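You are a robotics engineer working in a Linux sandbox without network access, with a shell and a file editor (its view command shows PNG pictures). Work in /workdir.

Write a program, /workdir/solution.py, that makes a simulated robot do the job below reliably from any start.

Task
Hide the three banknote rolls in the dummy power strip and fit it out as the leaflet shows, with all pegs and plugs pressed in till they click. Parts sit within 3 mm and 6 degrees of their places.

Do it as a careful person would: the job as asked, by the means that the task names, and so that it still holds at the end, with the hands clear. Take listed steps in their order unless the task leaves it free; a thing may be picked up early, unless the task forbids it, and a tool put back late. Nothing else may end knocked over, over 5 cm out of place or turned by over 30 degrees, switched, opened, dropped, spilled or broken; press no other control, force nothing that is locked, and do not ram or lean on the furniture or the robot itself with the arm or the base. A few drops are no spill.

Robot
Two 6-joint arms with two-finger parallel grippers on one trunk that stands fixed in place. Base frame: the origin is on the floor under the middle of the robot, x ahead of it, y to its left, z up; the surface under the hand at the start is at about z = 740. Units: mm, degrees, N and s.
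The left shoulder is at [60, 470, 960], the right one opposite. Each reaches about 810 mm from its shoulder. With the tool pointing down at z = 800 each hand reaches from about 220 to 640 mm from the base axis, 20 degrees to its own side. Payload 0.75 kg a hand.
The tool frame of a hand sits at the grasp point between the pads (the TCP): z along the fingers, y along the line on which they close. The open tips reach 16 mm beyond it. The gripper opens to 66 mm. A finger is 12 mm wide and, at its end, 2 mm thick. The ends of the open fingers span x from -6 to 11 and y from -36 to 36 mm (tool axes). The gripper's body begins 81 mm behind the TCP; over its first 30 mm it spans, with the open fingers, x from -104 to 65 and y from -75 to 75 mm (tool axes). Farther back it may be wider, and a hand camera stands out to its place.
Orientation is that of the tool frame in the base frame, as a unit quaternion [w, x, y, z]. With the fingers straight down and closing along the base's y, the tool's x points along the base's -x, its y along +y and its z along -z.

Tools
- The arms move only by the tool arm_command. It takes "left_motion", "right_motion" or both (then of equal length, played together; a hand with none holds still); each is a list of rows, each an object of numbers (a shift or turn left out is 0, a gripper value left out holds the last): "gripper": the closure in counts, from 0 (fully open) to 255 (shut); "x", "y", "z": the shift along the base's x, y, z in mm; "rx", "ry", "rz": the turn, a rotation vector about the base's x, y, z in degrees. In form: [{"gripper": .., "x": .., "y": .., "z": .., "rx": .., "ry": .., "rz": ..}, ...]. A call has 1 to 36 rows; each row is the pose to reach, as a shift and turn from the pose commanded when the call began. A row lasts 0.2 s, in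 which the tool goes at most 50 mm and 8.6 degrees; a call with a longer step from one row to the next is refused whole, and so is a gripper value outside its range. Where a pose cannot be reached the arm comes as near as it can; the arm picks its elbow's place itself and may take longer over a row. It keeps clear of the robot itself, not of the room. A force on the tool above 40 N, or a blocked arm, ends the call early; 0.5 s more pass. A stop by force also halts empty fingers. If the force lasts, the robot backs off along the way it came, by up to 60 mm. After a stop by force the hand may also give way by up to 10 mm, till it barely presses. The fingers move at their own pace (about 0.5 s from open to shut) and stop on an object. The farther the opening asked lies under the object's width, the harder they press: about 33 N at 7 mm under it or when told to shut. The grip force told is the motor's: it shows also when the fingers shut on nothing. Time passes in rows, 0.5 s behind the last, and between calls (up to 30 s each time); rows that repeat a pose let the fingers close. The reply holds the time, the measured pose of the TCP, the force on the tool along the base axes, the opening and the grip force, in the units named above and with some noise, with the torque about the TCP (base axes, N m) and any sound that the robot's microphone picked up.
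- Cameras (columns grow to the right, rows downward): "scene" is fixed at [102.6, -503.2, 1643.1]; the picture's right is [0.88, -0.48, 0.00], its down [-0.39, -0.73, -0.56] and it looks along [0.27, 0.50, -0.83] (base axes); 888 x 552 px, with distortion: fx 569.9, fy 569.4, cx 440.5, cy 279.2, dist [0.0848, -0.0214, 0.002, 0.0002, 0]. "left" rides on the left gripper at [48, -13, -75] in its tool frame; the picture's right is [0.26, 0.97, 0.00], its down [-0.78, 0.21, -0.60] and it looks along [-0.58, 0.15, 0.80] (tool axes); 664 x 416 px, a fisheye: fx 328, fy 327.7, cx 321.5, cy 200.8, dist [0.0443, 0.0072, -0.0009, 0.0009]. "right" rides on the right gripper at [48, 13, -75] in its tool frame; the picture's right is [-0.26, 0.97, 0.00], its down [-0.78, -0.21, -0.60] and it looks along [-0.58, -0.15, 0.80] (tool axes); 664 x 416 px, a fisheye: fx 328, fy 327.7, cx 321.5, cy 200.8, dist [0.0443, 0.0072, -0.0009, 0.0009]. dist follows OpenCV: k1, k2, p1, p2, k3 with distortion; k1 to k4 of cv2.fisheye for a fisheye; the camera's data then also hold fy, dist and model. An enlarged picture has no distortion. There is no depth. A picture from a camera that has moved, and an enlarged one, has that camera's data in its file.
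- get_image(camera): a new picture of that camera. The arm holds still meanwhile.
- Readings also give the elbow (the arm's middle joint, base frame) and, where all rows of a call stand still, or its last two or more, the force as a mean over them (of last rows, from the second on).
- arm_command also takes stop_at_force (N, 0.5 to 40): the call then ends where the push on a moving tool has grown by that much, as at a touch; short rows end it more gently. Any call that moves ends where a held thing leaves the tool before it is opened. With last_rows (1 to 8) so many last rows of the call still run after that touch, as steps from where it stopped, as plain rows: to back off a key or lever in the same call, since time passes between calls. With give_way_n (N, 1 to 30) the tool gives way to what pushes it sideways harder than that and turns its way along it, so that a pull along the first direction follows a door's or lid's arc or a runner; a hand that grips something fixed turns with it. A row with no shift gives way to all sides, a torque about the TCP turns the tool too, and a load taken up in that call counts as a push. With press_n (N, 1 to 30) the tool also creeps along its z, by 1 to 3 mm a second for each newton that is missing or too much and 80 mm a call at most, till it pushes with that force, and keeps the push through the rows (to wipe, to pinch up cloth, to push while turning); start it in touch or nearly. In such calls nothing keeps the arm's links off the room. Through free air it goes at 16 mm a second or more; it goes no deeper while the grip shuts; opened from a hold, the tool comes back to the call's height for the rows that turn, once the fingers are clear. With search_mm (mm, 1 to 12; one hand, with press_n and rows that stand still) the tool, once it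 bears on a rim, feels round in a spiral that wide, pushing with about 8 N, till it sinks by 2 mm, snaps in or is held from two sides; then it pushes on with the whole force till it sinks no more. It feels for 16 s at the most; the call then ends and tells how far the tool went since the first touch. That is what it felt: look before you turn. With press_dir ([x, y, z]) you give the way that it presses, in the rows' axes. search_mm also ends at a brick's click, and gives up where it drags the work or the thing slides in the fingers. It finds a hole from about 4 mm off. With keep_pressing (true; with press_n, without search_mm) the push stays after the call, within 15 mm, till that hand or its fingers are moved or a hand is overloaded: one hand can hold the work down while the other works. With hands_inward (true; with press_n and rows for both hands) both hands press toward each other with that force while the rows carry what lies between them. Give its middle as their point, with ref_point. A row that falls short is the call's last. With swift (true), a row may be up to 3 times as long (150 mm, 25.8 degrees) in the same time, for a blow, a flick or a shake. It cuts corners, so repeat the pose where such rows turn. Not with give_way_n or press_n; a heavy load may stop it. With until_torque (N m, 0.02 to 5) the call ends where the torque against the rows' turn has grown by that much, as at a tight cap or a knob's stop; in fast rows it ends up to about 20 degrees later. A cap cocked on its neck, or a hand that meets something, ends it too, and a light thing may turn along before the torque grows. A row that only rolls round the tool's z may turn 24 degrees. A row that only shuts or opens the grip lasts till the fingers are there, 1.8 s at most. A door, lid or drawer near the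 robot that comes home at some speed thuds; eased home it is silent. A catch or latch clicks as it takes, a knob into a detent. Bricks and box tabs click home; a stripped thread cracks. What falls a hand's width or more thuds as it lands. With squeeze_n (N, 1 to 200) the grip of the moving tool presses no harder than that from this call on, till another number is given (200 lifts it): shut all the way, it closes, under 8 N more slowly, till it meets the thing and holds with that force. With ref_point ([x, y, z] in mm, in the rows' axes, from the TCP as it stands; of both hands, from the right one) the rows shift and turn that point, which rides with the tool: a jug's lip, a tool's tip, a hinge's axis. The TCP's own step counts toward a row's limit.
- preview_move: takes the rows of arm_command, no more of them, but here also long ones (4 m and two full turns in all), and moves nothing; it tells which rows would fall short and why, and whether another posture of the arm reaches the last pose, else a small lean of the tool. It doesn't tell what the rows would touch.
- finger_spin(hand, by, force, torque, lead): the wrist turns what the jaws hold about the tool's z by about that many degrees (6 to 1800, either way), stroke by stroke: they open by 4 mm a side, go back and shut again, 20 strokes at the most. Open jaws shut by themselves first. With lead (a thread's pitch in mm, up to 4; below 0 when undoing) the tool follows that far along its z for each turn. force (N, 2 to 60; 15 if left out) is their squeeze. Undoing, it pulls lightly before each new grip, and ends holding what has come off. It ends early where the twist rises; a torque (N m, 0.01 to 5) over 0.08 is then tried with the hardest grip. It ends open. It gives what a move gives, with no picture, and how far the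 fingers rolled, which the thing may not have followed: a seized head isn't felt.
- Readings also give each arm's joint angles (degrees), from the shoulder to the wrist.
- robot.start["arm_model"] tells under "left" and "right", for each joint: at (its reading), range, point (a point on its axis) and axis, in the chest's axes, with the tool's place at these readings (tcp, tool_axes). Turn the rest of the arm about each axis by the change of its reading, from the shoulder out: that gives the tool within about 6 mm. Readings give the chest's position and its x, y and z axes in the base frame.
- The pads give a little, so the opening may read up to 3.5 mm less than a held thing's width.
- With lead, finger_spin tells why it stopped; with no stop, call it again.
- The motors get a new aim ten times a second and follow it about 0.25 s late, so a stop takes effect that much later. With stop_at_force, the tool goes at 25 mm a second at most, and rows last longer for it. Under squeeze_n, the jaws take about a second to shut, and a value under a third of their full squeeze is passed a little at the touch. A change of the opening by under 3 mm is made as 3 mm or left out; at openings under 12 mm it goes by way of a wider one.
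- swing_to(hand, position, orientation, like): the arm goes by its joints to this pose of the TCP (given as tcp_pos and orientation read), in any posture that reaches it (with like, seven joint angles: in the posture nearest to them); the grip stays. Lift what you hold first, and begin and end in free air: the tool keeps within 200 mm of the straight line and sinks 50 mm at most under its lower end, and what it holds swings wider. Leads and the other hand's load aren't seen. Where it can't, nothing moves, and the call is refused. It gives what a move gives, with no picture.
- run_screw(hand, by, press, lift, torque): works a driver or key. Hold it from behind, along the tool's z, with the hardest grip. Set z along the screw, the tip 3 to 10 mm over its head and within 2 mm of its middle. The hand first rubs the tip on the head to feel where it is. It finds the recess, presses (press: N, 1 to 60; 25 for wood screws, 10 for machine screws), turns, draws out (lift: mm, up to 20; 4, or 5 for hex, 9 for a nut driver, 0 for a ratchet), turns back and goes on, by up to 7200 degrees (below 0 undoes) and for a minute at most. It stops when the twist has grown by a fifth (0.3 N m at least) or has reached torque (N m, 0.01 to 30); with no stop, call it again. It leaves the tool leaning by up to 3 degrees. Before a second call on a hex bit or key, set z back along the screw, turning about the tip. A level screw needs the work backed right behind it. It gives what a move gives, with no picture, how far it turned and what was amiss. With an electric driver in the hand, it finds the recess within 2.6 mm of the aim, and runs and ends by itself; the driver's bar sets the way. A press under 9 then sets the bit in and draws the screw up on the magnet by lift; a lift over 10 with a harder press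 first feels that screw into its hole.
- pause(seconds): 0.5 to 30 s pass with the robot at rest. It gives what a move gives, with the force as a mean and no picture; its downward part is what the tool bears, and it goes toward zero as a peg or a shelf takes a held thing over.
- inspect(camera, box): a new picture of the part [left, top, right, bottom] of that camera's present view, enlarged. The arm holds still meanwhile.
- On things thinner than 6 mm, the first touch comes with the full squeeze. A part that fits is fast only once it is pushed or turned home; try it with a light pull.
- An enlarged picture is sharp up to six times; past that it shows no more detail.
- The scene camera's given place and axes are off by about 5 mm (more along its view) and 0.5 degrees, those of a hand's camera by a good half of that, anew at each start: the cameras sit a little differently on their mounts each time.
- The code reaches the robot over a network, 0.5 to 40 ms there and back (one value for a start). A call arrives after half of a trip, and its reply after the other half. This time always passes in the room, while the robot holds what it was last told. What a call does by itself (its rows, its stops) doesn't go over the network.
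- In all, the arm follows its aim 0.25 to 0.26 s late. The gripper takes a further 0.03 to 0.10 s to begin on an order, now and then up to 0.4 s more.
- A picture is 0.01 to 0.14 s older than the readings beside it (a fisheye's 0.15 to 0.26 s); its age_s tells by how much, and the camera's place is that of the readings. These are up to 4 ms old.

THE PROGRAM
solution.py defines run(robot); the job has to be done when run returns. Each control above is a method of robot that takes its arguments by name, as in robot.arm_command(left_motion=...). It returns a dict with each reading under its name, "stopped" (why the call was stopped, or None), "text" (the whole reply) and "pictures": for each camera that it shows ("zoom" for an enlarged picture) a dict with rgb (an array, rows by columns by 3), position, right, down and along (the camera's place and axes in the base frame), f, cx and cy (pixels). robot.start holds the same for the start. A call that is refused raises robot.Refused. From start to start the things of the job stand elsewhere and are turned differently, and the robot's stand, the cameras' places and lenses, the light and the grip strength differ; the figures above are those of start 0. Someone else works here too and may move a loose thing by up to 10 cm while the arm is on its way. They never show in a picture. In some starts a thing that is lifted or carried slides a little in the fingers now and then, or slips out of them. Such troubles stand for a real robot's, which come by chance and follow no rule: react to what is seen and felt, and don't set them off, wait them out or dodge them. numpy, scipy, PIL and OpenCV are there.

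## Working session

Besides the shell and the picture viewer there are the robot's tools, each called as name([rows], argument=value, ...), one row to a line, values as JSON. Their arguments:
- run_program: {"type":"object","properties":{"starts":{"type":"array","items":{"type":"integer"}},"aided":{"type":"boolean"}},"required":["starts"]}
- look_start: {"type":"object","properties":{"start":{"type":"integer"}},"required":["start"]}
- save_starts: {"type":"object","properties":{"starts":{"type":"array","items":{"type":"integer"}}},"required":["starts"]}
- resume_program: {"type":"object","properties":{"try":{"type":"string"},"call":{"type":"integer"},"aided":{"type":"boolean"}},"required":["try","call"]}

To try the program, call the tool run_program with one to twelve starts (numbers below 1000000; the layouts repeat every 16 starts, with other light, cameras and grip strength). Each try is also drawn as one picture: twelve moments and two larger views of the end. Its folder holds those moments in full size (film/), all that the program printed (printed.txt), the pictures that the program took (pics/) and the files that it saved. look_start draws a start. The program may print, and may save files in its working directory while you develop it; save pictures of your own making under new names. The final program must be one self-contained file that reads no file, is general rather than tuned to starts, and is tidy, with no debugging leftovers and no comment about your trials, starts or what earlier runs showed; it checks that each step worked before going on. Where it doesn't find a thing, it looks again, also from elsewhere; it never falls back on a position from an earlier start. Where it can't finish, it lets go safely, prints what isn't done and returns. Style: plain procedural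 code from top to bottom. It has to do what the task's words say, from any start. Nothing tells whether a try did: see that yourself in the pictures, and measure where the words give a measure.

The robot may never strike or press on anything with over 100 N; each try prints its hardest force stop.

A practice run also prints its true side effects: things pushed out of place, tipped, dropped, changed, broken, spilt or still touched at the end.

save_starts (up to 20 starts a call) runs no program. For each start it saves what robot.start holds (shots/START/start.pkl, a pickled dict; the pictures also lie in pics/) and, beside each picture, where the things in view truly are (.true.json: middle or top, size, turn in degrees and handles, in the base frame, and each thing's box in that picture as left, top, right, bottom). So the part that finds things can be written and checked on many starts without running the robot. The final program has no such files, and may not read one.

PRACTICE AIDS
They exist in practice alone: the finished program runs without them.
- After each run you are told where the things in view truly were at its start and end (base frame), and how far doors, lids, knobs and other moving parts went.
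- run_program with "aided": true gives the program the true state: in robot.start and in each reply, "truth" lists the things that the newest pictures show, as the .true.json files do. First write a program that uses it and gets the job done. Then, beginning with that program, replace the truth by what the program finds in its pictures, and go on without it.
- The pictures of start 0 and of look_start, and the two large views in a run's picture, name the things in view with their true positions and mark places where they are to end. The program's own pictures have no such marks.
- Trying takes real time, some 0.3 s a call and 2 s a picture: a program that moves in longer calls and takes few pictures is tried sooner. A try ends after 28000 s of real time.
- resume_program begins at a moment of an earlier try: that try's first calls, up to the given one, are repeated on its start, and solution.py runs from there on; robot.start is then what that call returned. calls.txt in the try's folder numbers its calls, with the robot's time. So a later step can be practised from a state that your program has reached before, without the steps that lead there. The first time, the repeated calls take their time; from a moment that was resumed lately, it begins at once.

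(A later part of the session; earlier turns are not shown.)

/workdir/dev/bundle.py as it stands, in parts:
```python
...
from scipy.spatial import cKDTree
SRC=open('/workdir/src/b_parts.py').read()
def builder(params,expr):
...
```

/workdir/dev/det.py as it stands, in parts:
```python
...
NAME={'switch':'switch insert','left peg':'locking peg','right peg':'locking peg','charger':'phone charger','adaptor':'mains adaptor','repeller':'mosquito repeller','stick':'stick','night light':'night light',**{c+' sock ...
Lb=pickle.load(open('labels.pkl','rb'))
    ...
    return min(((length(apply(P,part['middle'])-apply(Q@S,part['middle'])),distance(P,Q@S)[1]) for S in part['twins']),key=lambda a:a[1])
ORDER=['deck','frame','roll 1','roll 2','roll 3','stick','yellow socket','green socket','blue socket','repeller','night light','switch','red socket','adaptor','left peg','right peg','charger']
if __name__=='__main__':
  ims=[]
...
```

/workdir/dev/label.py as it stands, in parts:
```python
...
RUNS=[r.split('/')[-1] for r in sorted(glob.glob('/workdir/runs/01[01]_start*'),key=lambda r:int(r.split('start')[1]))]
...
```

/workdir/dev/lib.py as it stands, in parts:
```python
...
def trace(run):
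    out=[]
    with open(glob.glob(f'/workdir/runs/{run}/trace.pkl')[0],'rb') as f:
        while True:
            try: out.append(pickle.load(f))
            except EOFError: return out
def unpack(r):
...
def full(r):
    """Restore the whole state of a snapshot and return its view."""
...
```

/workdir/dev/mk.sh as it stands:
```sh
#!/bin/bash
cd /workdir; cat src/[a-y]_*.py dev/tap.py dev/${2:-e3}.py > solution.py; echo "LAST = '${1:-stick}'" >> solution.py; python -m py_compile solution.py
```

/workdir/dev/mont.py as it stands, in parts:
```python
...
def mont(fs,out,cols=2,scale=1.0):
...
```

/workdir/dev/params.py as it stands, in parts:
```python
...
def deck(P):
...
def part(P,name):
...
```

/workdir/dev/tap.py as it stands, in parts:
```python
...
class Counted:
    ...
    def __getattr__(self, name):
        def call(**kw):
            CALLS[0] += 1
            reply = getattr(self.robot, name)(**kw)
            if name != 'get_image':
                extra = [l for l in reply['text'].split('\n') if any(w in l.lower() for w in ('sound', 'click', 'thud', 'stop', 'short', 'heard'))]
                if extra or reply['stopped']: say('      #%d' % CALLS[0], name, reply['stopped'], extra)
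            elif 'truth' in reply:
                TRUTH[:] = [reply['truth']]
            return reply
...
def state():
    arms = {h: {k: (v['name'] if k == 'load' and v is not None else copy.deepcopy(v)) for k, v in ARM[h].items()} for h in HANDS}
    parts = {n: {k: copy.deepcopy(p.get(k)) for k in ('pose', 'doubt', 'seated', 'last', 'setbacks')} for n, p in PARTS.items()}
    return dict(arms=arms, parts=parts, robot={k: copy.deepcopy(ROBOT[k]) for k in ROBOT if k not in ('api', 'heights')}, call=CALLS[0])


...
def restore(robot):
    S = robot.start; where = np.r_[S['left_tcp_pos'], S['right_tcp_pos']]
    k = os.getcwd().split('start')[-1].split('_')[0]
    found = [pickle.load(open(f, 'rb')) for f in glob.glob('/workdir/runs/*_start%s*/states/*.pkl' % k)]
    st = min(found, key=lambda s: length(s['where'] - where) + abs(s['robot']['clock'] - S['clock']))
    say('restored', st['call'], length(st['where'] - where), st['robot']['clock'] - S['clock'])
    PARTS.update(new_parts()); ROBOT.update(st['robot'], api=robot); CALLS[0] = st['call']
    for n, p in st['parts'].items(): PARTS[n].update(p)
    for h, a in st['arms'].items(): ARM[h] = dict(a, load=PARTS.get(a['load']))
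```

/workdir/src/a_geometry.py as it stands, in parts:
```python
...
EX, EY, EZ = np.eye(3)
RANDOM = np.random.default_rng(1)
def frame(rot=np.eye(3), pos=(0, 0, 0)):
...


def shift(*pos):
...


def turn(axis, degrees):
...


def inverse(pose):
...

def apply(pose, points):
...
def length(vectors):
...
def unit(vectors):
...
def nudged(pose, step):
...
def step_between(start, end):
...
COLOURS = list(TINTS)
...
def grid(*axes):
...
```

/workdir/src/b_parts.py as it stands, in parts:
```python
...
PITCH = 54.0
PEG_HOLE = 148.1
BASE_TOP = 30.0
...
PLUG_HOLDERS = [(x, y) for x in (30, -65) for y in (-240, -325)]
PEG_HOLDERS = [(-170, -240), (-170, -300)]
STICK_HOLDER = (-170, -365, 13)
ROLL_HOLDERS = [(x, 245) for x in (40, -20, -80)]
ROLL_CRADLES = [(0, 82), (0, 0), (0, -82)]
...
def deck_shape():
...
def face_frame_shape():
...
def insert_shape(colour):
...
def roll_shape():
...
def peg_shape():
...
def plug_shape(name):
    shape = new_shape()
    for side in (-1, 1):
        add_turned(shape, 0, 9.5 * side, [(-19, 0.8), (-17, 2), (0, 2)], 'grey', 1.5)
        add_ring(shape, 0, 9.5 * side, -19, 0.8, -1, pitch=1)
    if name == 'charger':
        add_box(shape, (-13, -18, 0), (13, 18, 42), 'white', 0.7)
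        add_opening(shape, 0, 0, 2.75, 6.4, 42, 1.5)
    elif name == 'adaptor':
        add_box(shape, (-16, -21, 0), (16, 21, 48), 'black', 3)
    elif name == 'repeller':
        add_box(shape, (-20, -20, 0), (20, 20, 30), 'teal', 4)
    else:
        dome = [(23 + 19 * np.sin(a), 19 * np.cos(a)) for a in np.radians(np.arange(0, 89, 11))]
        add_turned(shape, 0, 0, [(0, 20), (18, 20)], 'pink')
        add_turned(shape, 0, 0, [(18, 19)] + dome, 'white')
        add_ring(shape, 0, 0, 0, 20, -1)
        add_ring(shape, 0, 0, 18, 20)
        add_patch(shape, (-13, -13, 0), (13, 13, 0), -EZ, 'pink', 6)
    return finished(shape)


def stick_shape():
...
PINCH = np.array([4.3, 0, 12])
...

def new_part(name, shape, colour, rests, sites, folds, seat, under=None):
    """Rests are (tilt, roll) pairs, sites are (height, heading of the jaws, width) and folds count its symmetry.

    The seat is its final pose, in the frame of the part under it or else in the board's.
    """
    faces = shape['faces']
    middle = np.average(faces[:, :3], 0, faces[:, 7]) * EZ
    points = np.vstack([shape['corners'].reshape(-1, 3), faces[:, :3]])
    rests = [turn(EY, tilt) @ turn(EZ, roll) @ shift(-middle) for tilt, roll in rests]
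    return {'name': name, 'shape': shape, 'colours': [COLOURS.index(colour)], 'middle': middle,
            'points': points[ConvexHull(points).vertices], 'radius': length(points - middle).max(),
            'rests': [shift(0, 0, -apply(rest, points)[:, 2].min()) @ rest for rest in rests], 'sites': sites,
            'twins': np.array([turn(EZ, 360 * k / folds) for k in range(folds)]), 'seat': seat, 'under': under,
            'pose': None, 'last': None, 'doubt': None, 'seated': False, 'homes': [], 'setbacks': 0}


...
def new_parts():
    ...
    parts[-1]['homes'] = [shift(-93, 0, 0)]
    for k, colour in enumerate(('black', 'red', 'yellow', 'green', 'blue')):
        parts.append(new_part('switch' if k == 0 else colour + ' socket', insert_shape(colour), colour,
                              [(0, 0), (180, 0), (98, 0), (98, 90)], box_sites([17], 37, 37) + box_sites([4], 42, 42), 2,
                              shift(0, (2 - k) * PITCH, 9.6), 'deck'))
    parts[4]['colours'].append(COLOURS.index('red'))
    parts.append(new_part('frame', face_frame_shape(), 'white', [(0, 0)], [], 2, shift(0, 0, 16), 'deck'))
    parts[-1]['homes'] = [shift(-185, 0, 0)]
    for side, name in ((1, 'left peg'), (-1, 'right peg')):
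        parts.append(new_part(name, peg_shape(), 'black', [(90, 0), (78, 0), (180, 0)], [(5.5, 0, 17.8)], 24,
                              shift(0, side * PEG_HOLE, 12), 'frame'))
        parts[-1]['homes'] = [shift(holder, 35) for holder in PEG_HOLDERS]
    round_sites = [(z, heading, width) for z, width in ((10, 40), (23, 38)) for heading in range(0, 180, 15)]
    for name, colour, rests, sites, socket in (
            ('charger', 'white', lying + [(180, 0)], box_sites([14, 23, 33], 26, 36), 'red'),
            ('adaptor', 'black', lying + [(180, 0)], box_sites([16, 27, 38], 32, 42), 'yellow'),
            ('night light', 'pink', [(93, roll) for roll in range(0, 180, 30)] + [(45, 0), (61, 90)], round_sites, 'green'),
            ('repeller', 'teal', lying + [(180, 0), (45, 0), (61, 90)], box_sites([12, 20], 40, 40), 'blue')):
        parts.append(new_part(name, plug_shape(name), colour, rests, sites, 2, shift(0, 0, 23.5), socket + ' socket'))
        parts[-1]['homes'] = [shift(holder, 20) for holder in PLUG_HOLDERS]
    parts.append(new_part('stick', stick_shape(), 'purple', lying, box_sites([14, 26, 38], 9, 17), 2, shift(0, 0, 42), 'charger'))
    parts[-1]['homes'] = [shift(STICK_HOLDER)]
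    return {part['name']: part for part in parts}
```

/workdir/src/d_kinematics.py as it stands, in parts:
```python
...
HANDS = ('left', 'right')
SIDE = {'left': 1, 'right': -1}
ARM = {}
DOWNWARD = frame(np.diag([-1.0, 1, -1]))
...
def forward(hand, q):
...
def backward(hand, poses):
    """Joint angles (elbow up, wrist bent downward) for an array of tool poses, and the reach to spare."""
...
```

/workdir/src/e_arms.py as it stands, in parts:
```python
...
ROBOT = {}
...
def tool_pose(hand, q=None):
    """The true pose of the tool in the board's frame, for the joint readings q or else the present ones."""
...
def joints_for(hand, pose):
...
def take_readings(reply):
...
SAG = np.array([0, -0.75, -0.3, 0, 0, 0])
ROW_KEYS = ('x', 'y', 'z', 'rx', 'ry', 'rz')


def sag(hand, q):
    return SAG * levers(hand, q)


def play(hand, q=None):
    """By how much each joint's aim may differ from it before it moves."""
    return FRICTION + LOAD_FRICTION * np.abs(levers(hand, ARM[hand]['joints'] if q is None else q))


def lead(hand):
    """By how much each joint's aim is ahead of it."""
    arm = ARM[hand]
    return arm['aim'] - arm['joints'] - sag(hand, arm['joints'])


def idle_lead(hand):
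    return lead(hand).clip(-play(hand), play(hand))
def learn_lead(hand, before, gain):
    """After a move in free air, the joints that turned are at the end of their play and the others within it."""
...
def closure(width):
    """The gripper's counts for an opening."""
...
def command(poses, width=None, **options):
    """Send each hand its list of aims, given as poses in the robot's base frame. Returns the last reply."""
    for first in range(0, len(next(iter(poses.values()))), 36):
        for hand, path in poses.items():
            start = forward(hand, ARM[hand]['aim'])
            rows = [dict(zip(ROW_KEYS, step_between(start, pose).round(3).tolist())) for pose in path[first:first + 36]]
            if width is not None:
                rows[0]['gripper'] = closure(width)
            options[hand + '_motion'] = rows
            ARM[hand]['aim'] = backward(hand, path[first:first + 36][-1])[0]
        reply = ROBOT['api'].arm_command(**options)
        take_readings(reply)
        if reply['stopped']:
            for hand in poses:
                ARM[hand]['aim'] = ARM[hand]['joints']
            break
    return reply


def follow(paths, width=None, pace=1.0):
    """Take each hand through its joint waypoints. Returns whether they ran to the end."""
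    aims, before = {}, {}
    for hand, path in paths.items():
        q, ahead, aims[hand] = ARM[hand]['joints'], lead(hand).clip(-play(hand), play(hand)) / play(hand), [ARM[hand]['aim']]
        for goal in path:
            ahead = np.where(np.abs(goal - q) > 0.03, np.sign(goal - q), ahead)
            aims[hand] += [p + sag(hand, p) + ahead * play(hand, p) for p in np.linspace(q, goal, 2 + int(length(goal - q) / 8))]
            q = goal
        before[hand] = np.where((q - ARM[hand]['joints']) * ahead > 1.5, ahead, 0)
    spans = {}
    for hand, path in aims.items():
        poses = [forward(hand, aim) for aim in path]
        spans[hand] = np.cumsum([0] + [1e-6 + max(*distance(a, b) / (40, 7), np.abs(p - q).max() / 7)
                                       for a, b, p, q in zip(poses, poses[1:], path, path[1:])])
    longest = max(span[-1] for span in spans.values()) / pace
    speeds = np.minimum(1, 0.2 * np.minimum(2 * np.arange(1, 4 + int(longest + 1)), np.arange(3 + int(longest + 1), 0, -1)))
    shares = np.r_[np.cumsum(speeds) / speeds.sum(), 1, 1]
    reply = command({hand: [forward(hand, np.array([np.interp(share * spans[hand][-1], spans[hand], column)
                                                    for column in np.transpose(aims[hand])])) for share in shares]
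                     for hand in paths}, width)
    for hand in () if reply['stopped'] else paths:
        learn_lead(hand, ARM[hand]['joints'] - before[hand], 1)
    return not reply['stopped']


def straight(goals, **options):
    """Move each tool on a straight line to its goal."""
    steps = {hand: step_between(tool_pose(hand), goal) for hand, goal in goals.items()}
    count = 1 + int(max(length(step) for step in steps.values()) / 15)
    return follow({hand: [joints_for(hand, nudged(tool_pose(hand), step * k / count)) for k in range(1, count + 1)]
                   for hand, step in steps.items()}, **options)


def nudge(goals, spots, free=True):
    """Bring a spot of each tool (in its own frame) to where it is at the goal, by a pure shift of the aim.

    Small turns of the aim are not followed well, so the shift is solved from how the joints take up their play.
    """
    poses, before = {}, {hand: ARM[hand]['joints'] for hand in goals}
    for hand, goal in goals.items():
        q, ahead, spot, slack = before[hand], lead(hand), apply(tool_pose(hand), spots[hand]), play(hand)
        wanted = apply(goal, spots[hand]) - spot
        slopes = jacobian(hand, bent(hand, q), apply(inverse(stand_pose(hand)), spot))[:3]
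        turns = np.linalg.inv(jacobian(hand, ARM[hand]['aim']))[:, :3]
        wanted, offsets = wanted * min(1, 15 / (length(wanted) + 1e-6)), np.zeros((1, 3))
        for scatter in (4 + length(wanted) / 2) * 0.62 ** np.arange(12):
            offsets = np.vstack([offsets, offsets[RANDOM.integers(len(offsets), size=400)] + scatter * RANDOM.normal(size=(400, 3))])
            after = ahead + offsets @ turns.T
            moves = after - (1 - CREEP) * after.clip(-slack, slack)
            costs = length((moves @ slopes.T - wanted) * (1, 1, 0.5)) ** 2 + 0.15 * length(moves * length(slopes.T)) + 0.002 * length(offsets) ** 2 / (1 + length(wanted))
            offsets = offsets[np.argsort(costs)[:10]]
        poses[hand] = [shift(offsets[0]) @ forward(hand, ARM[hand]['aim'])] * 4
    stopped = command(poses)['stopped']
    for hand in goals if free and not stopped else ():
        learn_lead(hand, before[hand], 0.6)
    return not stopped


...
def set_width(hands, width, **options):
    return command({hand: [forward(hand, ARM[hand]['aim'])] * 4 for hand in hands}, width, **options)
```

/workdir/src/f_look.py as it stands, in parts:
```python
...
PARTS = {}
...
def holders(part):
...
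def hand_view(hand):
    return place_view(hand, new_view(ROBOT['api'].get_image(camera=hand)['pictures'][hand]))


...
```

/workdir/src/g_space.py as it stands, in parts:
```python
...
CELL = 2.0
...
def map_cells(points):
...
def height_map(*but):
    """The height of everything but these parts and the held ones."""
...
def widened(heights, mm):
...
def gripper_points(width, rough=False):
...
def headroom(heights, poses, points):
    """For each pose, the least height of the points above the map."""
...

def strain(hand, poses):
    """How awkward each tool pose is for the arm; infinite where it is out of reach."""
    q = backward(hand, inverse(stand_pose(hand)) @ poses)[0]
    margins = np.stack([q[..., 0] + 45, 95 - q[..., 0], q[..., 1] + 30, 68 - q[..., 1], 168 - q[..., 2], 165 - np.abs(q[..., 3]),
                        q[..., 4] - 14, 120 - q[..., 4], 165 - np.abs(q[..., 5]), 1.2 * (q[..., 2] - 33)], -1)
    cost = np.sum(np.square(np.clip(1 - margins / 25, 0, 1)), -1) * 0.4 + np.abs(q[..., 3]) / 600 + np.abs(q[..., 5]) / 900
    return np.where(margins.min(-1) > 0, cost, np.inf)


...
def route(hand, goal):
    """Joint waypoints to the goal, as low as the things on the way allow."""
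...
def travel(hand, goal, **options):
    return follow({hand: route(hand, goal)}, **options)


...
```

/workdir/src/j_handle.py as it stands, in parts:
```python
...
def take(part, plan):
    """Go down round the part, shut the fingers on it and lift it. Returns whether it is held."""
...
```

View /workdir/dev/v.png

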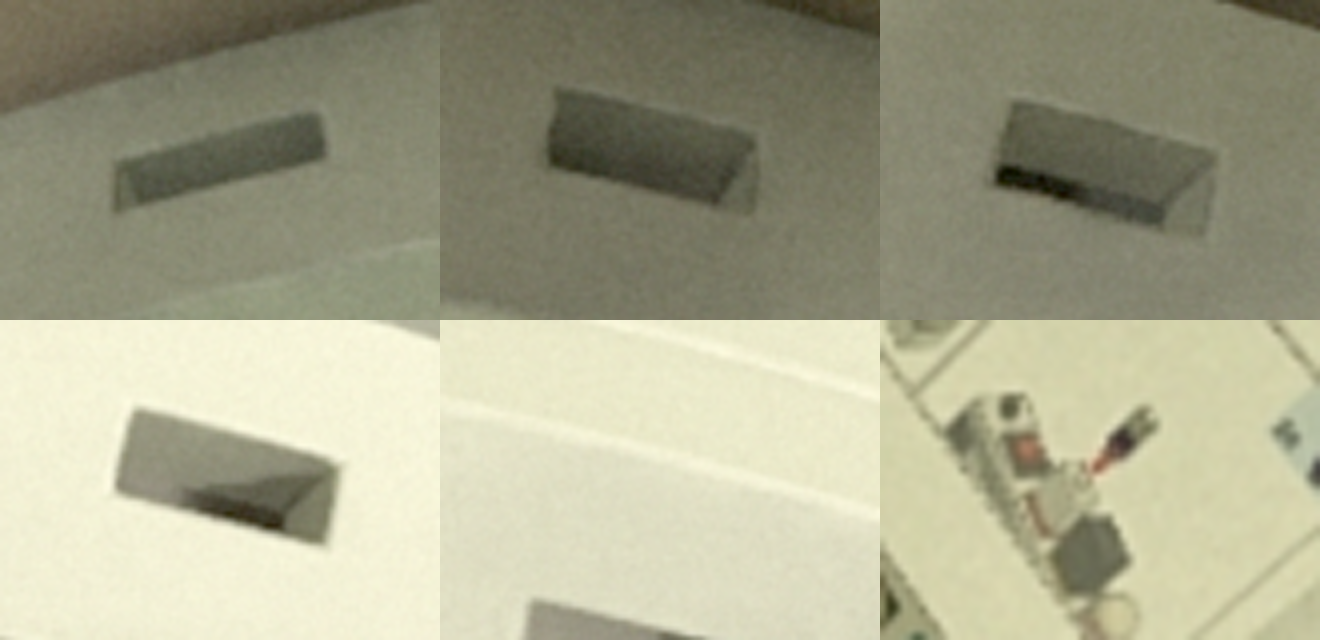

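```bash
cd /workdir; cp -r src old/src_016; python - <<'E'
import re
def sub(f,a,b,n=1):
    s=open(f).read(); assert a in s,(f,a); open(f,'w').write(s.replace(a,b) if n==0 else s.replace(a,b,n))
# ---- arms: one door to the robot, setbacks
f='src/e_arms.py'
sub(f,'''ROW_KEYS = ('x', 'y', 'z', 'rx', 'ry', 'rz')
''','''ROW_KEYS = ('x', 'y', 'z', 'rx', 'ry', 'rz')


class Setback(Exception):
    """A step did not work out, so the hands back off and it is taken up anew."""


def call(control, **arguments):
    """Use a control of the robot, take its readings and count the clicks that it heard."""
    try:
        reply = getattr(ROBOT['api'], control)(**arguments)
    except ROBOT['api'].Refused as refusal:
        raise Setback(str(refusal))
    heard = ' '.join(line for line in reply['text'].splitlines() if line.startswith('heard'))
    ROBOT['clicks'] += 'snap' in heard or 'click' in heard
    if control == 'arm_command':
        take_readings(reply)
    return reply
''')
sub(f,'''    """Send each hand its list of aims, given as poses in the robot's base frame. Returns the last reply."""
    for first in range(0, len(next(iter(poses.values()))), 36):
        for hand, path in poses.items():
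            start = forward(hand, ARM[hand]['aim'])
            rows = [dict(zip(ROW_KEYS, step_between(start, pose).round(3).tolist())) for pose in path[first:first + 36]]
            if width is not None:
                rows[0]['gripper'] = closure(width)
            options[hand + '_motion'] = rows
            ARM[hand]['aim'] = backward(hand, path[first:first + 36][-1])[0]
        reply = ROBOT['api'].arm_command(**options)
        take_readings(reply)
        if reply['stopped']:
            for hand in poses:
                ARM[hand]['aim'] = ARM[hand]['joints']
            break
    return reply
''','''    """Send each hand its list of aims, given as poses in the robot's base frame. Returns why it stopped, or None."""
    for first in range(0, len(next(iter(poses.values()))), 36):
        for hand, path in poses.items():
            start = forward(hand, ARM[hand]['aim'])
            rows = [dict(zip(ROW_KEYS, step_between(start, pose).round(3).tolist())) for pose in path[first:first + 36]]
            if width is not None:
                rows[0]['gripper'] = closure(width)
            options[hand + '_motion'] = rows
        stopped = call('arm_command', **options)['stopped']
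        for hand, path in poses.items():
            ARM[hand]['aim'] = ARM[hand]['joints'] if stopped else backward(hand, path[first:first + 36][-1])[0]
        if stopped and 'left the tool' in stopped:
            raise Setback('it slipped out of the fingers')
        if stopped:
            return stopped
    return None
''')
sub(f,'''    """Take each hand through its joint waypoints. Returns whether they ran to the end."""''','''    """Take each hand through its joint waypoints, in free air."""''')
sub(f,'''    reply = command({hand: [forward(hand, np.array([np.interp(share * spans[hand][-1], spans[hand], column)
                                                    for column in np.transpose(aims[hand])])) for share in shares]
                     for hand in paths}, width)
    for hand in () if reply['stopped'] else paths:
        learn_lead(hand, ARM[hand]['joints'] - before[hand], 1)
    return not reply['stopped']
''','''    stopped = command({hand: [forward(hand, np.array([np.interp(share * spans[hand][-1], spans[hand], column)
                                                      for column in np.transpose(aims[hand])])) for share in shares]
                       for hand in paths}, width)
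    if stopped:
        raise Setback(stopped)
    for hand in paths:
        learn_lead(hand, ARM[hand]['joints'] - before[hand], 1)
''')
sub(f,"    return follow({hand: [joints_for(hand, nudged(tool_pose(hand), step * k / count)) for k in range(1, count + 1)]\n                   for hand","    follow({hand: [joints_for(hand, nudged(tool_pose(hand), step * k / count)) for k in range(1, count + 1)]\n            for hand")
sub(f,"stopped = command(poses)['stopped']","stopped = command(poses)")
sub(f,"    return command({hand: [forward(hand, ARM[hand]['aim'])] * 4","    command({hand: [forward(hand, ARM[hand]['aim'])] * 4")
sub('src/f_look.py',"ROBOT['api'].get_image(camera=hand)","call('get_image', camera=hand)")
sub('src/g_space.py',"    return follow({hand: route(hand, goal)}, **options)","    follow({hand: route(hand, goal)}, **options)")
sub('src/g_space.py','''def strain(hand, poses):
    """How awkward each tool pose is for the arm; infinite where it is out of reach."""''','''def strain(hand, poses, slack=0):
    """How awkward each tool pose is for the arm; infinite where a joint passes its bounds by more than the slack."""''')
sub('src/g_space.py',"margins.min(-1) > 0, cost","margins.min(-1) > -slack, cost")
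# ---- parts: entry depth, drop, click
f='src/b_parts.py'
s=open(f).read(); s=s[:s.index('def new_part(')]+'''def new_part(name, shape, colours, rests, sites, folds, seat, under, depth, drop=0.0, clicks=False, homes=()):
    """Rests are (tilt, roll) pairs, sites are (height, heading of the jaws, width) and folds count its symmetry.

    The seat is its final pose, in the frame of the part under it or else in the board's. It goes in by the depth
    and may be let go of from as high as the drop. Homes are poses in which it is worth looking for first.
    """
    faces = shape['faces']
    middle = np.average(faces[:, :3], 0, faces[:, 7]) * EZ
    points = np.vstack([shape['corners'].reshape(-1, 3), faces[:, :3]])
    rests = [turn(EY, tilt) @ turn(EZ, roll) @ shift(-middle) for tilt, roll in rests]
    return {'name': name, 'shape': shape, 'colours': [COLOURS.index(colour) for colour in colours], 'middle': middle,
            'points': points[ConvexHull(points).vertices], 'radius': length(points - middle).max(),
            'rests': [shift(0, 0, -apply(rest, points)[:, 2].min()) @ rest for rest in rests], 'sites': sites,
            'twins': np.array([turn(EZ, 360 * k / folds) for k in range(folds)]), 'seat': seat, 'under': under,
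            'depth': depth, 'drop': drop, 'clicks': clicks, 'homes': list(homes),
            'pose': None, 'last': None, 'doubt': None, 'seated': False, 'pressed': 0, 'setbacks': 0}


def box_sites(heights, across_x, across_y):
    return [(z, heading, width) for z in heights for heading, width in ((0, across_x), (90, across_y))]


def new_parts():
    parts, lying = [], [(90, 0), (90, 90)]
    for k, (cradle, holder) in enumerate(zip(ROLL_CRADLES, ROLL_HOLDERS)):
        parts.append(new_part('roll %d' % (k + 1), roll_shape(), ['note'], [(90, 0), (0, 0)],
                              [(z, 0, 22) for z in (0, 10, -10, 20, -20)], 36, shift(cradle, 15) @ turn(EX, 90), None, 11, 18,
                              homes=[shift(holder, 11) @ turn(EX, 90)]))
    parts.append(new_part('deck', deck_shape(), ['grey'], [(0, 0)], [], 2, shift(0, 0, BASE_TOP - 4.3), None, 4.3,
                          homes=[shift(-93, 0, 0)]))
    for k, colour in enumerate(('black', 'red', 'yellow', 'green', 'blue')):
        parts.append(new_part(colour + ' socket' if k else 'switch', insert_shape(colour), [colour] + ['red'] * (k == 0),
                              [(0, 0), (180, 0), (98, 0), (98, 90)], box_sites([17, 20], 37, 37) + box_sites([4], 42, 42), 2,
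                              shift(0, (2 - k) * PITCH, 9.6), 'deck', 6.4, 2))
    parts.append(new_part('frame', face_frame_shape(), ['white'], [(0, 0)], [], 2, shift(0, 0, 16), 'deck', 17.1,
                          homes=[shift(-185, 0, 0)]))
    for side, name in ((1, 'left peg'), (-1, 'right peg')):
        parts.append(new_part(name, peg_shape(), ['black'], [(90, 0), (78, 0), (180, 0)],
                              [(5.5, 0, 17.8), (-9, 0, 5.8), (-22, 0, 5.8)], 36, shift(0, side * PEG_HOLE, 12), 'frame', 34.6, 12,
                              True, [shift(holder, 35) for holder in PEG_HOLDERS]))
    round_sites = [(z, heading, width) for z, width in ((10, 40), (23, 38)) for heading in range(0, 180, 15)]
    for name, colour, rests, sites, socket in (
            ('charger', 'white', lying + [(180, 0)], box_sites([12, 23, 33], 26, 36), 'red'),
            ('adaptor', 'black', lying + [(180, 0)], box_sites([14, 27, 38], 32, 42), 'yellow'),
            ('night light', 'pink', [(93, roll) for roll in range(0, 180, 30)] + [(45, 0), (61, 90)], round_sites, 'green'),
            ('repeller', 'teal', lying + [(180, 0), (45, 0), (61, 90)], box_sites([12, 20], 40, 40), 'blue')):
        parts.append(new_part(name, plug_shape(name), [colour], rests, sites, 2, shift(0, 0, 23.5), socket + ' socket', 19, 5,
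                              True, [shift(holder, 20) for holder in PLUG_HOLDERS]))
    parts.append(new_part('stick', stick_shape(), ['purple'], lying, box_sites([10, 18, 27, 36], 9, 17), 2, shift(0, 0, 42),
                          'charger', 11, 2, True, [shift(STICK_HOLDER)]))
    return {part['name']: part for part in parts}
'''
open(f,'w').write(s)
sub('dev/tap.py',"if any(w in l.lower() for w in ('sound', 'click', 'thud', 'stop', 'short', 'heard'))]","if any(w in l.lower() for w in ('sound', 'click', 'thud', 'short', 'heard', 'press', 'search', 'gave', 'sank'))]")
sub('dev/tap.py',"('pose', 'doubt', 'seated', 'last', 'setbacks')","('pose', 'doubt', 'seated', 'last', 'setbacks', 'pressed')")
sub('dev/tap.py',"ROBOT.update(st['robot'], api=robot);","ROBOT.update(dict(clicks=0), **st['robot'], api=robot);")
E
cat > src/i_plan.py <<'E'


# ---------------------------------------------------------------- choosing grasps
# A grasp is the tool's pose in the part's frame. Where no one grasp serves both to take a part and to seat it,
# the part is put down on the way, turned or within the other hand's reach, and taken anew.

ROOMS = (0, 2, 4, 8)
ROOM_COSTS = np.array([1.6, 0.7, 0.25, 0, np.inf])
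RELAY_COST = 1.5


def grasps_of(part, skews=((0, 0),)):
    """The grasps (by kind and by the part's look-alike turns), their widths and their costs.

    A skew turns the jaws off the faces, about the tool's x and z.
    """
    if skews not in part:
        found = []
        for (height, heading, width), angle in itertools.product(part['sites'], range(0, 360, 5 if len(skews) == 1 else 10)):
            grasp = shift(0, 0, height) @ turn(EZ, heading - 90) @ turn(EY, angle) @ DOWNWARD
            points = apply(grasp @ shift(-PINCH), gripper_points(width + 3))
            points = points[length(points - part['middle']) < part['radius']]
            if not np.any(np.all(part['shape']['planes'] @ np.c_[points, np.ones(len(points))].T < 0, 1)):
                for about_x, about_z in skews:
                    skew = np.radians(np.hypot(about_x, about_z))
                    found.append((part['twins'] @ grasp @ turn(EX, about_x) @ turn(EZ, about_z) @ shift(-PINCH),
                                  round(width + (width * 0.4 + 6) * skew), abs(height - part['middle'][2]) / 60 + 6 * skew))
        part[skews] = [np.array(column) for column in zip(*found)]
    return part[skews]


def room_maps(*but):
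    heights = height_map(*but)
    return [widened(heights, room) for room in ROOMS]


def tool_costs(hand, tools, widths, maps, rough=False, drop=0.0, slack=0):
    """For tool poses and the widths held: their costs, the room round the fingers and the height needed above them.

    With a drop, the tool may stay that much higher.
    """
    costs, grades, lifts = np.full(tools.shape[:-2], np.inf), np.full(tools.shape[:-2], -1), np.zeros(tools.shape[:-2])
    upright = (tools[..., 2, 2] < -0.35) & (np.abs(tools[..., 2, 1]) < 0.6 + slack / 60)
    costs[upright] = strain(hand, tools[upright], slack) + 1.2 * (1 + tools[upright][:, 2, 2]) + 3 * tools[upright][:, 2, 1] ** 2
    for width in np.unique(widths):
        points, chosen = gripper_points(width + 4, rough), np.isfinite(costs) & (widths == width)
        for grade, heights in enumerate(maps):
            lift = np.zeros(costs.shape)
            lift[chosen] = np.maximum(0, 1.2 - slack / 4 - headroom(heights, tools[chosen], points))
            chosen &= lift <= drop
            better = chosen & (ROOM_COSTS[grade] + 0.2 * lift < ROOM_COSTS[grades] + 0.2 * lifts)
            grades[better], lifts[better] = grade, lift[better]
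    return costs + ROOM_COSTS[grades] + 0.2 * lifts, np.take(ROOMS, grades), lifts


def seat_pose(part):
    return part['seat'] if part['under'] is None else PARTS[part['under']]['pose'] @ part['seat']


def seat_costs(part, hand, grasps, widths, maps, slack=0):
    tools = seat_pose(part) @ grasps
    costs, rooms, lifts = tool_costs(hand, tools, widths, maps, drop=part['drop'], slack=slack)
    sight = unit(tools[..., :3, :3] @ (ARM[hand]['camera'][:3, 3] - PINCH))
    return costs + 0.8 * (1 - sight[..., 2]), rooms, lifts


def relay_poses(part, heights):
    """Poses in which the part can be put down on the way; a roll is laid in a pocket of the deck."""
    if part['name'].startswith('roll'):
        return np.array([PARTS['deck']['pose'] @ shift(0, y, 16) @ turn(EZ, yaw) @ part['rests'][0]
                         for y in range(-135, 136, 54) for yaw in range(0, 360, 180)])
    points = grid(np.arange(-200, 60, 10), np.arange(-380, 381, 10), [0])
    free = cv2.distanceTransform((heights == 0).astype(np.uint8), cv2.DIST_L2, 5)[map_cells(points)] * CELL
    costs = length(points[:, :2] - ROBOT['stand'][:2, 3] - (380, 0)) - 3 * np.minimum(free, 55)
    costs[free < part['radius'] + 4] = np.inf
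    spots = []
    while len(spots) < 6 and np.isfinite(costs.min()):
        spots.append(points[np.argmin(costs)])
        costs[length(points - spots[-1]) < 75] = np.inf
    rests = [rest for rest in part['rests'] if min(abs(rest[2, 2]), 1 - abs(rest[2, 2])) < 0.15]
    return np.array([shift(spot) @ turn(EZ, yaw) @ rest for spot in spots for rest in rests for yaw in range(0, 360, 30)]).reshape(-1, 4, 4)


def relay_plan(part, maps):
    """The relay poses, the cost of going on from each, and each hand's cost of going on with each kind of grasp."""
    grasps, widths, own = grasps_of(part)
    to_seat = {hand: seat_costs(part, hand, grasps, widths[:, None], maps)[0].min(1) for hand in HANDS}
    relays = relay_poses(part, maps[0]).astype(np.float32)
    there = {hand: np.concatenate([tool_costs(hand, some[:, None, None] @ grasps.astype(np.float32), widths[:, None], maps[2:3], True)[0].min(-1)
                                   for some in np.array_split(relays, 6)]) - ROOM_COSTS[0] for hand in HANDS}
    holding = to_seat
    for _ in range(3):
        onward = RELAY_COST + np.min([there[hand] + own + holding[hand] for hand in HANDS], (0, 2))
        holding = {hand: np.minimum(to_seat[hand], np.min(there[hand] + onward[:, None], 0, initial=np.inf)) for hand in HANDS}
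    return relays, onward, holding


def choose_grasp(part):
    """The grasp (by hand), the width and the finger room with which to take the part; None if there is no way."""
    maps = room_maps(part)
    holding = relay_plan(part, maps)[2]
    skews = tuple((x, z) for x in (0, 14, -14) for z in (0, 13, -13, 25, -25) if abs(x) + abs(z) < 30)
    for (grasps, widths, own), slack in ((grasps_of(part), 0), (grasps_of(part), 4), (grasps_of(part, skews), 4)):
        to_take = [tool_costs(hand, part['pose'] @ grasps, widths[:, None], maps, slack=slack) for hand in HANDS]
        totals = np.array([costs + (own + (np.minimum(holding[hand], 50) if len(own) == len(holding[hand]) else 0))[:, None]
                           for hand, (costs, _, _) in zip(HANDS, to_take)])
        totals += part['setbacks'] * RANDOM.uniform(0, 0.4, totals.shape)
        k, kind, twin = np.unravel_index(np.argmin(totals), totals.shape)
        if totals.min() < 50:
            return {'grasps': {HANDS[k]: grasps[kind, twin]}, 'width': widths[kind], 'room': to_take[k][1][kind, twin], 'cost': totals.min()}
    return None


def choose_ends(part):
    """The grasps with which both hands carry a long part, near its ends; None if there is no way."""
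    maps, grasps, height = room_maps(part), {}, part['points'][:, 2].max() - 3.5
    for hand in HANDS:
        side = SIDE[hand]
        tries = np.array([shift(0, side * y, height) @ turn(EX, side * lean) @ turn(EZ, yaw) @ DOWNWARD @ shift(-PINCH)
                          for y in (108, 135) for lean in range(0, -51, -5) for yaw in (90, -90)])
        costs = seat_costs(part, hand, tries, np.array(58.0), maps)[0] + tool_costs(hand, part['pose'] @ tries, np.array(58.0), maps, slack=4)[0]
        costs += 0.02 * np.maximum(0, 190 - side * (tries @ (0, 0, -120, 1))[:, 1])
        if costs.min() == np.inf:
            return None
        grasps[hand] = tries[np.argmin(costs)]
    return {'grasps': grasps, 'width': 58, 'room': 8, 'cost': 0}


def choose_place(part):
    """Where to put the held part: its pose, whether that is its seat, the finger room and the height to let go from."""
    if not part['sites']:
        return {'seat': True, 'twin': frame(), 'room': 8, 'lift': 0, 'cost': 0}
    hand, maps = holders(part)[0], room_maps()
    grasps, width = part['twins'] @ inverse(ARM[hand]['grip']), np.array(ARM[hand]['width'] + 1)
    relays, onward, _ = relay_plan(part, maps)
    seat = seat_costs(part, hand, grasps, width, maps, 4)
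    relay = tool_costs(hand, relays[:, None] @ grasps, width, maps, drop=6, slack=4)
    costs, rooms, lifts = (np.vstack([a, b]) for a, b in zip(seat, relay))
    costs[1:] += np.minimum(onward, 50)[:, None] + 0.5 * relay[2]
    k, twin = np.unravel_index(np.argmin(costs), costs.shape)
    if costs.min() == np.inf:
        raise Setback('there is no place to put it')
    return {'pose': relays[k - 1], 'seat': k == 0, 'twin': part['twins'][twin], 'room': rooms[k, twin], 'lift': lifts[k, twin], 'cost': costs.min()}
E
cat > dev/plan.py <<'E'
from det import *
STEPS=['roll 1','roll 2','roll 3','deck','yellow socket','red socket','green socket','switch','blue socket','frame','left peg','right peg','adaptor','charger','night light','repeller','stick']
FRESH=new_parts()
def load_layout(run):
    R=trace(run); unpack(R[-1]); PARTS.clear(); PARTS.update(FRESH); used=set()
    for n,p in PARTS.items():
        p.update(pose=None,seated=False)
        xs=[i for i,x in enumerate(Lb) if x['run']==run and x['name']==NAME.get(n) and i not in used]
        if xs: used.add(xs[0]); p['pose']=Lb[xs[0]]['pose']
        elif n in NAME: print('missing',n)
        else: p['pose']=p['homes'][0]
def desc(T): return '%.0f%s'%(np.degrees(np.arccos(-T[2,2])),'^' if T[2,0]>.1 else '_' if T[2,0]<-.1 else '')
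def simulate(p):
    s=''
    for k in range(5):
        pl=choose_grasp(p)
        if pl is None:
            G,W,own=grasps_of(p); maps=room_maps(p)
            return s+' NOPLAN seat%s take%s'%([int(np.isfinite(seat_costs(p,h,G,W[:,None],maps)[0]).sum()) for h in HANDS],[int(np.isfinite(tool_costs(h,p['pose']@G,W[:,None],maps)[0]).sum()) for h in HANDS])
        if k==0: s='%.1f'%pl['cost']
        (h,g),=pl['grasps'].items(); s+=' %s%s/%d'%(h[0].upper(),desc(p['pose']@g),pl['room'])+('w%d'%pl['width'] if pl['width'] not in [round(x[2]) for x in p['sites']] or pl['width']<7 else ''); ARM[h].update(load=p,grip=inverse(g),width=pl['width']-1)
        try: pc=choose_place(p)
        except Setback: return s+' NOPLACE'
        finally: ARM[h]['load']=None
        p['pose']=(seat_pose(p) if pc['seat'] else pc['pose'])@pc['twin']; s+='>%s/%d'%(desc(p['pose']@g),pc['room'])+('+%.0f'%pc['lift'] if pc['lift']>.5 else '')
        if pc['seat']: return s
    return s+' LOOP'
if __name__=='__main__':
  for run in [r for r in RUNS if len(sys.argv)<2 or r.split('start')[1] in sys.argv[1].split(',')]:
    load_layout(run); o=[]; t=time.time()
    for n in STEPS:
        p=PARTS[n]
        if p['pose'] is None: continue
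        if p['sites']:
            s=simulate(p)
            if len(sys.argv)>2 or 'NO' in s or 'LOOP' in s or 'w' in s or s.count('>')>2 or '/0' in s: o.append(n.replace(' socket','').replace(' ','')[:6]+' '+s)
        p['pose']=seat_pose(p); p['seated']=True
    print(run[9:],(-ROBOT['stand'][:2,3]).round(-1),'%.0fs'%(time.time()-t),' | '.join(o),flush=True)
E
mv src/j_handle.py src/k_job.py old/; cd dev; export OMP_NUM_THREADS=1 OPENBLAS_NUM_THREADS=1; (python plan.py 0,9,1,10,11,13,14 > p1.txt 2>&1 &  python plan.py 15,2,3,4,5,6,7 > p2.txt 2>&1; wait); cat p1.txt p2.txt
```

```text
0 [470.   0.] 26s leftpe 3.4 R1/8w6>0/8 L50_/8>40^/8+1 | rightp 3.4 R4/8w6>5/8 R50_/8>40^/8+1 | charge 6.3 R0/2>0/8 L55_/8>35^/0+2
1 [520.  50.] 27s leftpe 6.2 R30_/0w6>30_/8 L50_/8>40^/8+1 | charge 5.7 R19_/8>20_/8 L60_/8>30^/0+1
9 [570. 100.] 18s blue 6.8 L21^/8>20^/8 R55_/4>55_/0 | leftpe 3.7 R0/8w6>0/8 L30_/8>60^/8+1 | charge 4.8 R50_/0w43>51_/8 L55_/8>35^/0+2 | nightl 7.1 R39^/0>36^/8 R32_/8>65^/8 | repell 7.9 R45_/8>45^/8 L45_/8>45^/8 R30_/8>60^/2
10 [580.   0.] 17s leftpe 5.4 R10/0>0/8 L40_/8>50^/8+1 | rightp 3.5 R0/8w6>0/8 R55_/8>35^/8+1 | charge 3.9 R9^/4w45>10^/8 L40_/8>50^/0+3 | nightl  NOPLAN seat[0, 147] take[0, 0]
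11 [540.  50.] 22s leftpe 3.5 R6_/8w6>5/8 L50_/8>40^/8+1 | charge 6.1 R1/2>0/8 L60_/8>30^/0+1
13 [510.   0.] 28s leftpe 5.8 R31^/0w6>30^/8 L30_/8>60^/8+1 | rightp 4.5 R40^/8w6>50_/8 R35_/8>55^/8+1 | charge 6.1 R26_/8>25_/8 L40_/8>50^/0+3
14 [580.   0.] 20s leftpe 3.7 R2/8w6>0/8 L50_/8>40^/8+1 | charge 6.4 R14^/4>15^/8 L60_/8>30^/0+1
2 [480. 100.] 21s rightp 5.5 R10/0w6>5/8 R50_/8>40^/8+1 | charge 5.5 R5/8>5/8 L55_/8>35^/0+2
3 [570.   0.] 23s leftpe 3.5 R2/8w6>0/8 L40_/8>50^/8+1 | charge 6.0 R20_/8>20_/8 L40_/8>50^/0+3
4 [580.  -0.] 17s leftpe 3.6 R14^/2w24>10^/8 L40_/8>50^/8+1 | charge 6.4 R29_/8>35_/8 L40_/8>50^/0+3
5 [530.  50.] 21s leftpe 3.5 R1/8w6>0/8 L35_/8>55^/8+1 | rightp 3.5 R1/8w6>0/8 R45_/8>45^/8+1 | charge  NOPLAN seat[96, 0] take[0, 0]
6 [520.  50.] 22s leftpe 3.5 R12_/8w6>0/8 L50_/8>40^/8+1 | rightp 3.5 R0/8w6>0/8 R40_/8>50^/8+1 | charge 3.2 R2/4w45>0/8 L55_/8>35^/0+2
7 [540.  50.] 21s leftpe 3.5 R4/8w6>5/8 L50_/8>40^/8+1
15 [530.  50.] 19s leftpe 3.5 R2/8w6>0/8 L45_/8>45^/8+1 | rightp 4.0 R20/8w6>5/8 R50_/8>40^/8+1 | charge 5.8 R6_/8>5/8 L55_/8>35^/0+2
```

```bash
cd /workdir/dev; export OMP_NUM_THREADS=1 OPENBLAS_NUM_THREADS=1; cat > t.py <<'E'
from plan import *
P=['charger','adaptor','night light','repeller']
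for run in [r for r in RUNS if r.split('start')[1] in ('0','1','3','9','2')]:
    load_layout(run); print(run,(-ROBOT['stand'][:2,3]).round(-1))
    for n in STEPS[:12]: PARTS[n]['pose']=seat_pose(PARTS[n])
    for n in P:
        o=[]
        nb={'charger':['adaptor'],'adaptor':['charger','night light'],'night light':['adaptor','repeller'],'repeller':['night light']}[n]
        for k in range(len(nb)+1):
          for there in itertools.combinations(nb,k):
            for m in P: PARTS[m]['pose']=seat_pose(PARTS[m]) if m in there else None
            p=PARTS[n]; G,W,own=grasps_of(p); maps=room_maps()
            c=[seat_costs(p,h,G,W[:,None],maps) for h in HANDS]; C=np.array([x[0]+own[:,None] for x in c]); k,a,b=np.unravel_index(C.argmin(),C.shape)
            o.append('%s: %.1f %s%s/%d w%d n%d'%('+'.join(t[:3] for t in there),C.min(),HANDS[k][0],desc(seat_pose(p)@G[a,b]),c[k][1][a,b],W[a],(C<2.5).sum()))
        print('  ',n[:7],' | '.join(o))
E
python t.py
```

```text
010_start0 [470.   0.]
   charger : 0.3 l15^/8 w36 n220 | ada: 0.3 l15^/8 w26 n98
   adaptor : 0.4 l25^/8 w32 n223 | cha: 0.4 l25^/8 w32 n138 | nig: 0.4 l25^/8 w32 n178 | cha+nig: 0.4 l25^/8 w32 n136
   night l : 0.3 r10_/8 w38 n696 | ada: 0.3 r15^/8 w38 n309 | rep: 0.3 r10_/8 w38 n456 | ada+rep: 0.3 r15^/8 w38 n199
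   repelle : 0.2 r0/8 w40 n132 | nig: 0.2 r0/8 w40 n102
011_start1 [520.  50.]
   charger : 0.3 l15^/8 w36 n160 | ada: 0.3 l15^/8 w26 n87
   adaptor : 0.4 l25^/8 w42 n128 | cha: 0.4 l25^/8 w32 n84 | nig: 0.4 l25^/8 w32 n103 | cha+nig: 0.4 l25^/8 w32 n82
   night l : 0.5 l30^/8 w38 n400 | ada: 0.6 r35^/8 w38 n155 | rep: 0.5 l30^/8 w38 n233 | ada+rep: 0.6 r30^/8 w38 n78
   repelle : 0.4 r25^/8 w40 n90 | nig: 0.4 r25^/8 w40 n70
011_start2 [480. 100.]
   charger : 0.2 l5/8 w36 n217 | ada: 0.2 l5/8 w26 n125
   adaptor : 0.3 l0/8 w42 n194 | cha: 0.3 l0/8 w32 n142 | nig: 0.3 l0/8 w32 n160 | cha+nig: 0.3 l0/8 w32 n140
   night l : 0.3 l10_/8 w38 n691 | ada: 0.4 l15^/8 w38 n267 | rep: 0.3 l10_/8 w38 n425 | ada+rep: 0.4 l15^/8 w38 n148
   repelle : 0.3 r20^/8 w40 n153 | nig: 0.3 r20^/8 w40 n115
011_start3 [570.   0.]
   charger : 0.6 l35^/8 w36 n90 | ada: 0.8 l40^/8 w26 n39
   adaptor : 1.1 l50^/8 w42 n61 | cha: 1.8 l50^/8 w32 n13 | nig: 1.3 l50^/8 w42 n35 | cha+nig: 1.8 l50^/8 w32 n13
   night l : 0.5 r30^/8 w38 n263 | ada: 0.5 r30^/8 w38 n118 | rep: 0.7 r35^/8 w38 n123 | ada+rep: 0.7 r35^/8 w38 n50
   repelle : 0.4 r25^/8 w40 n75 | nig: 0.6 r35^/8 w40 n56
010_start9 [570. 100.]
   charger : 0.3 l15^/8 w36 n142 | ada: 0.4 l25^/8 w26 n73
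   adaptor : 0.4 l25^/8 w42 n101 | cha: 0.7 l30^/8 w32 n58 | nig: 0.6 l25^/8 w42 n79 | cha+nig: 0.7 l30^/8 w32 n58
   night l : 0.6 l35^/8 w38 n236 | ada: 1.2 r50^/8 w38 n52 | rep: 0.6 l35^/8 w38 n136 | ada+rep: 1.3 l45^/4 w38 n8
   repelle : 1.3 r50^/8 w40 n31 | nig: 2.0 r50^/2 w40 n9
```

```bash
cd /workdir/dev; export OMP_NUM_THREADS=1 OPENBLAS_NUM_THREADS=1; cat > t.py <<'E'
from plan import *
ims=[]
for s,n in (('5','charger'),('10','night light'),('9','charger'),('1','left peg')):
    run=[r for r in RUNS if r.split('start')[1]==s][0]
    load_layout(run); p=PARTS[n]
    for m in STEPS[:10]: PARTS[m]['pose']=seat_pose(PARTS[m])
    c=apply(p['pose'],p['middle']); print(s,n,c,p['pose'][:3,2],p['pose'][:3,0],ROBOT['leaflet'][:3,3],ROBOT['leaflet'][:3,2],ROBOT['leaflet'][:3,1])
    H=height_map(); i,j=map_cells(c); h=H[i-40:i+40,j-40:j+40][::-1,::-1]
    ims.append(cv2.resize(cv2.applyColorMap(np.clip((h+8)*3,0,255).astype(np.uint8),cv2.COLORMAP_TURBO),None,fx=4,fy=4,interpolation=cv2.INTER_NEAREST))
    G,W,own=grasps_of(p); T=p['pose']@G; H=height_map(p)
    for hd in HANDS:
        ok=np.isfinite(strain(hd,T,4))&(T[...,2,2]<-.35)
        if ok.any():
            hr=np.full(ok.shape,-99.)
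            for w in np.unique(W):
                m=ok&(W[:,None]==w); hr[m]=headroom(H,T[m],gripper_points(w+4))
            a,b=np.unravel_index(hr.argmax(),hr.shape); pts=gripper_points(W[a]+4); q=apply(T[a,b],pts); k=np.argmin(q[:,2]-H[map_cells(q)])
            print(hd,ok.sum(),hr.max(),T[a,b][:3,2],T[a,b][:3,1],pts[k],q[k])
mont(ims,'v.png',4,1)
E
python t.py
```

```text
5 charger [  -4.02 -322.3    12.49] [0.18 0.98 0.02] [ 0.03  0.01 -1.  ] [139.95  45.58  -8.11] [0.51 0.02 0.86] [-0.02  1.   -0.01]
right 132 -10.62172794342041 [ 0.03  0.01 -1.  ] [-0.98  0.18 -0.03] [  9.4 -20.   16. ] [  17.4  -316.9     9.26]
10 night light [ 103.73 -105.15   12.57] [-0.67 -0.74  0.01] [ 0.65 -0.59 -0.49] [144.97   4.4   -8.74] [ 0.53 -0.08  0.84] [ 0.15  0.99 -0.  ]
right 120 -10.533565521240234 [ 0.34  0.64 -0.69] [-0.72  0.65  0.24] [ 49.  28. -66.] [  26.06 -159.47   43.17]
9 charger [ 109.34 -321.28    4.8 ] [-0.17 -0.98  0.02] [-0.   -0.02 -1.  ] [109.86 -56.36  -4.91] [0.53 0.02 0.85] [-0.03  1.   -0.  ]
1 left peg [-176.39 -279.81    8.74] [ 0.91  0.42 -0.02] [-0.02 -0.01 -1.  ] [140.43  15.05  -5.93] [0.56 0.01 0.83] [-0.02  1.    0.  ]
right 1331 2.716115951538086 [ 0.57  0.26 -0.78] [-0.42  0.91  0.  ] [ 9.4 -7.5 16. ] [-190.19 -294.42    2.72]
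```

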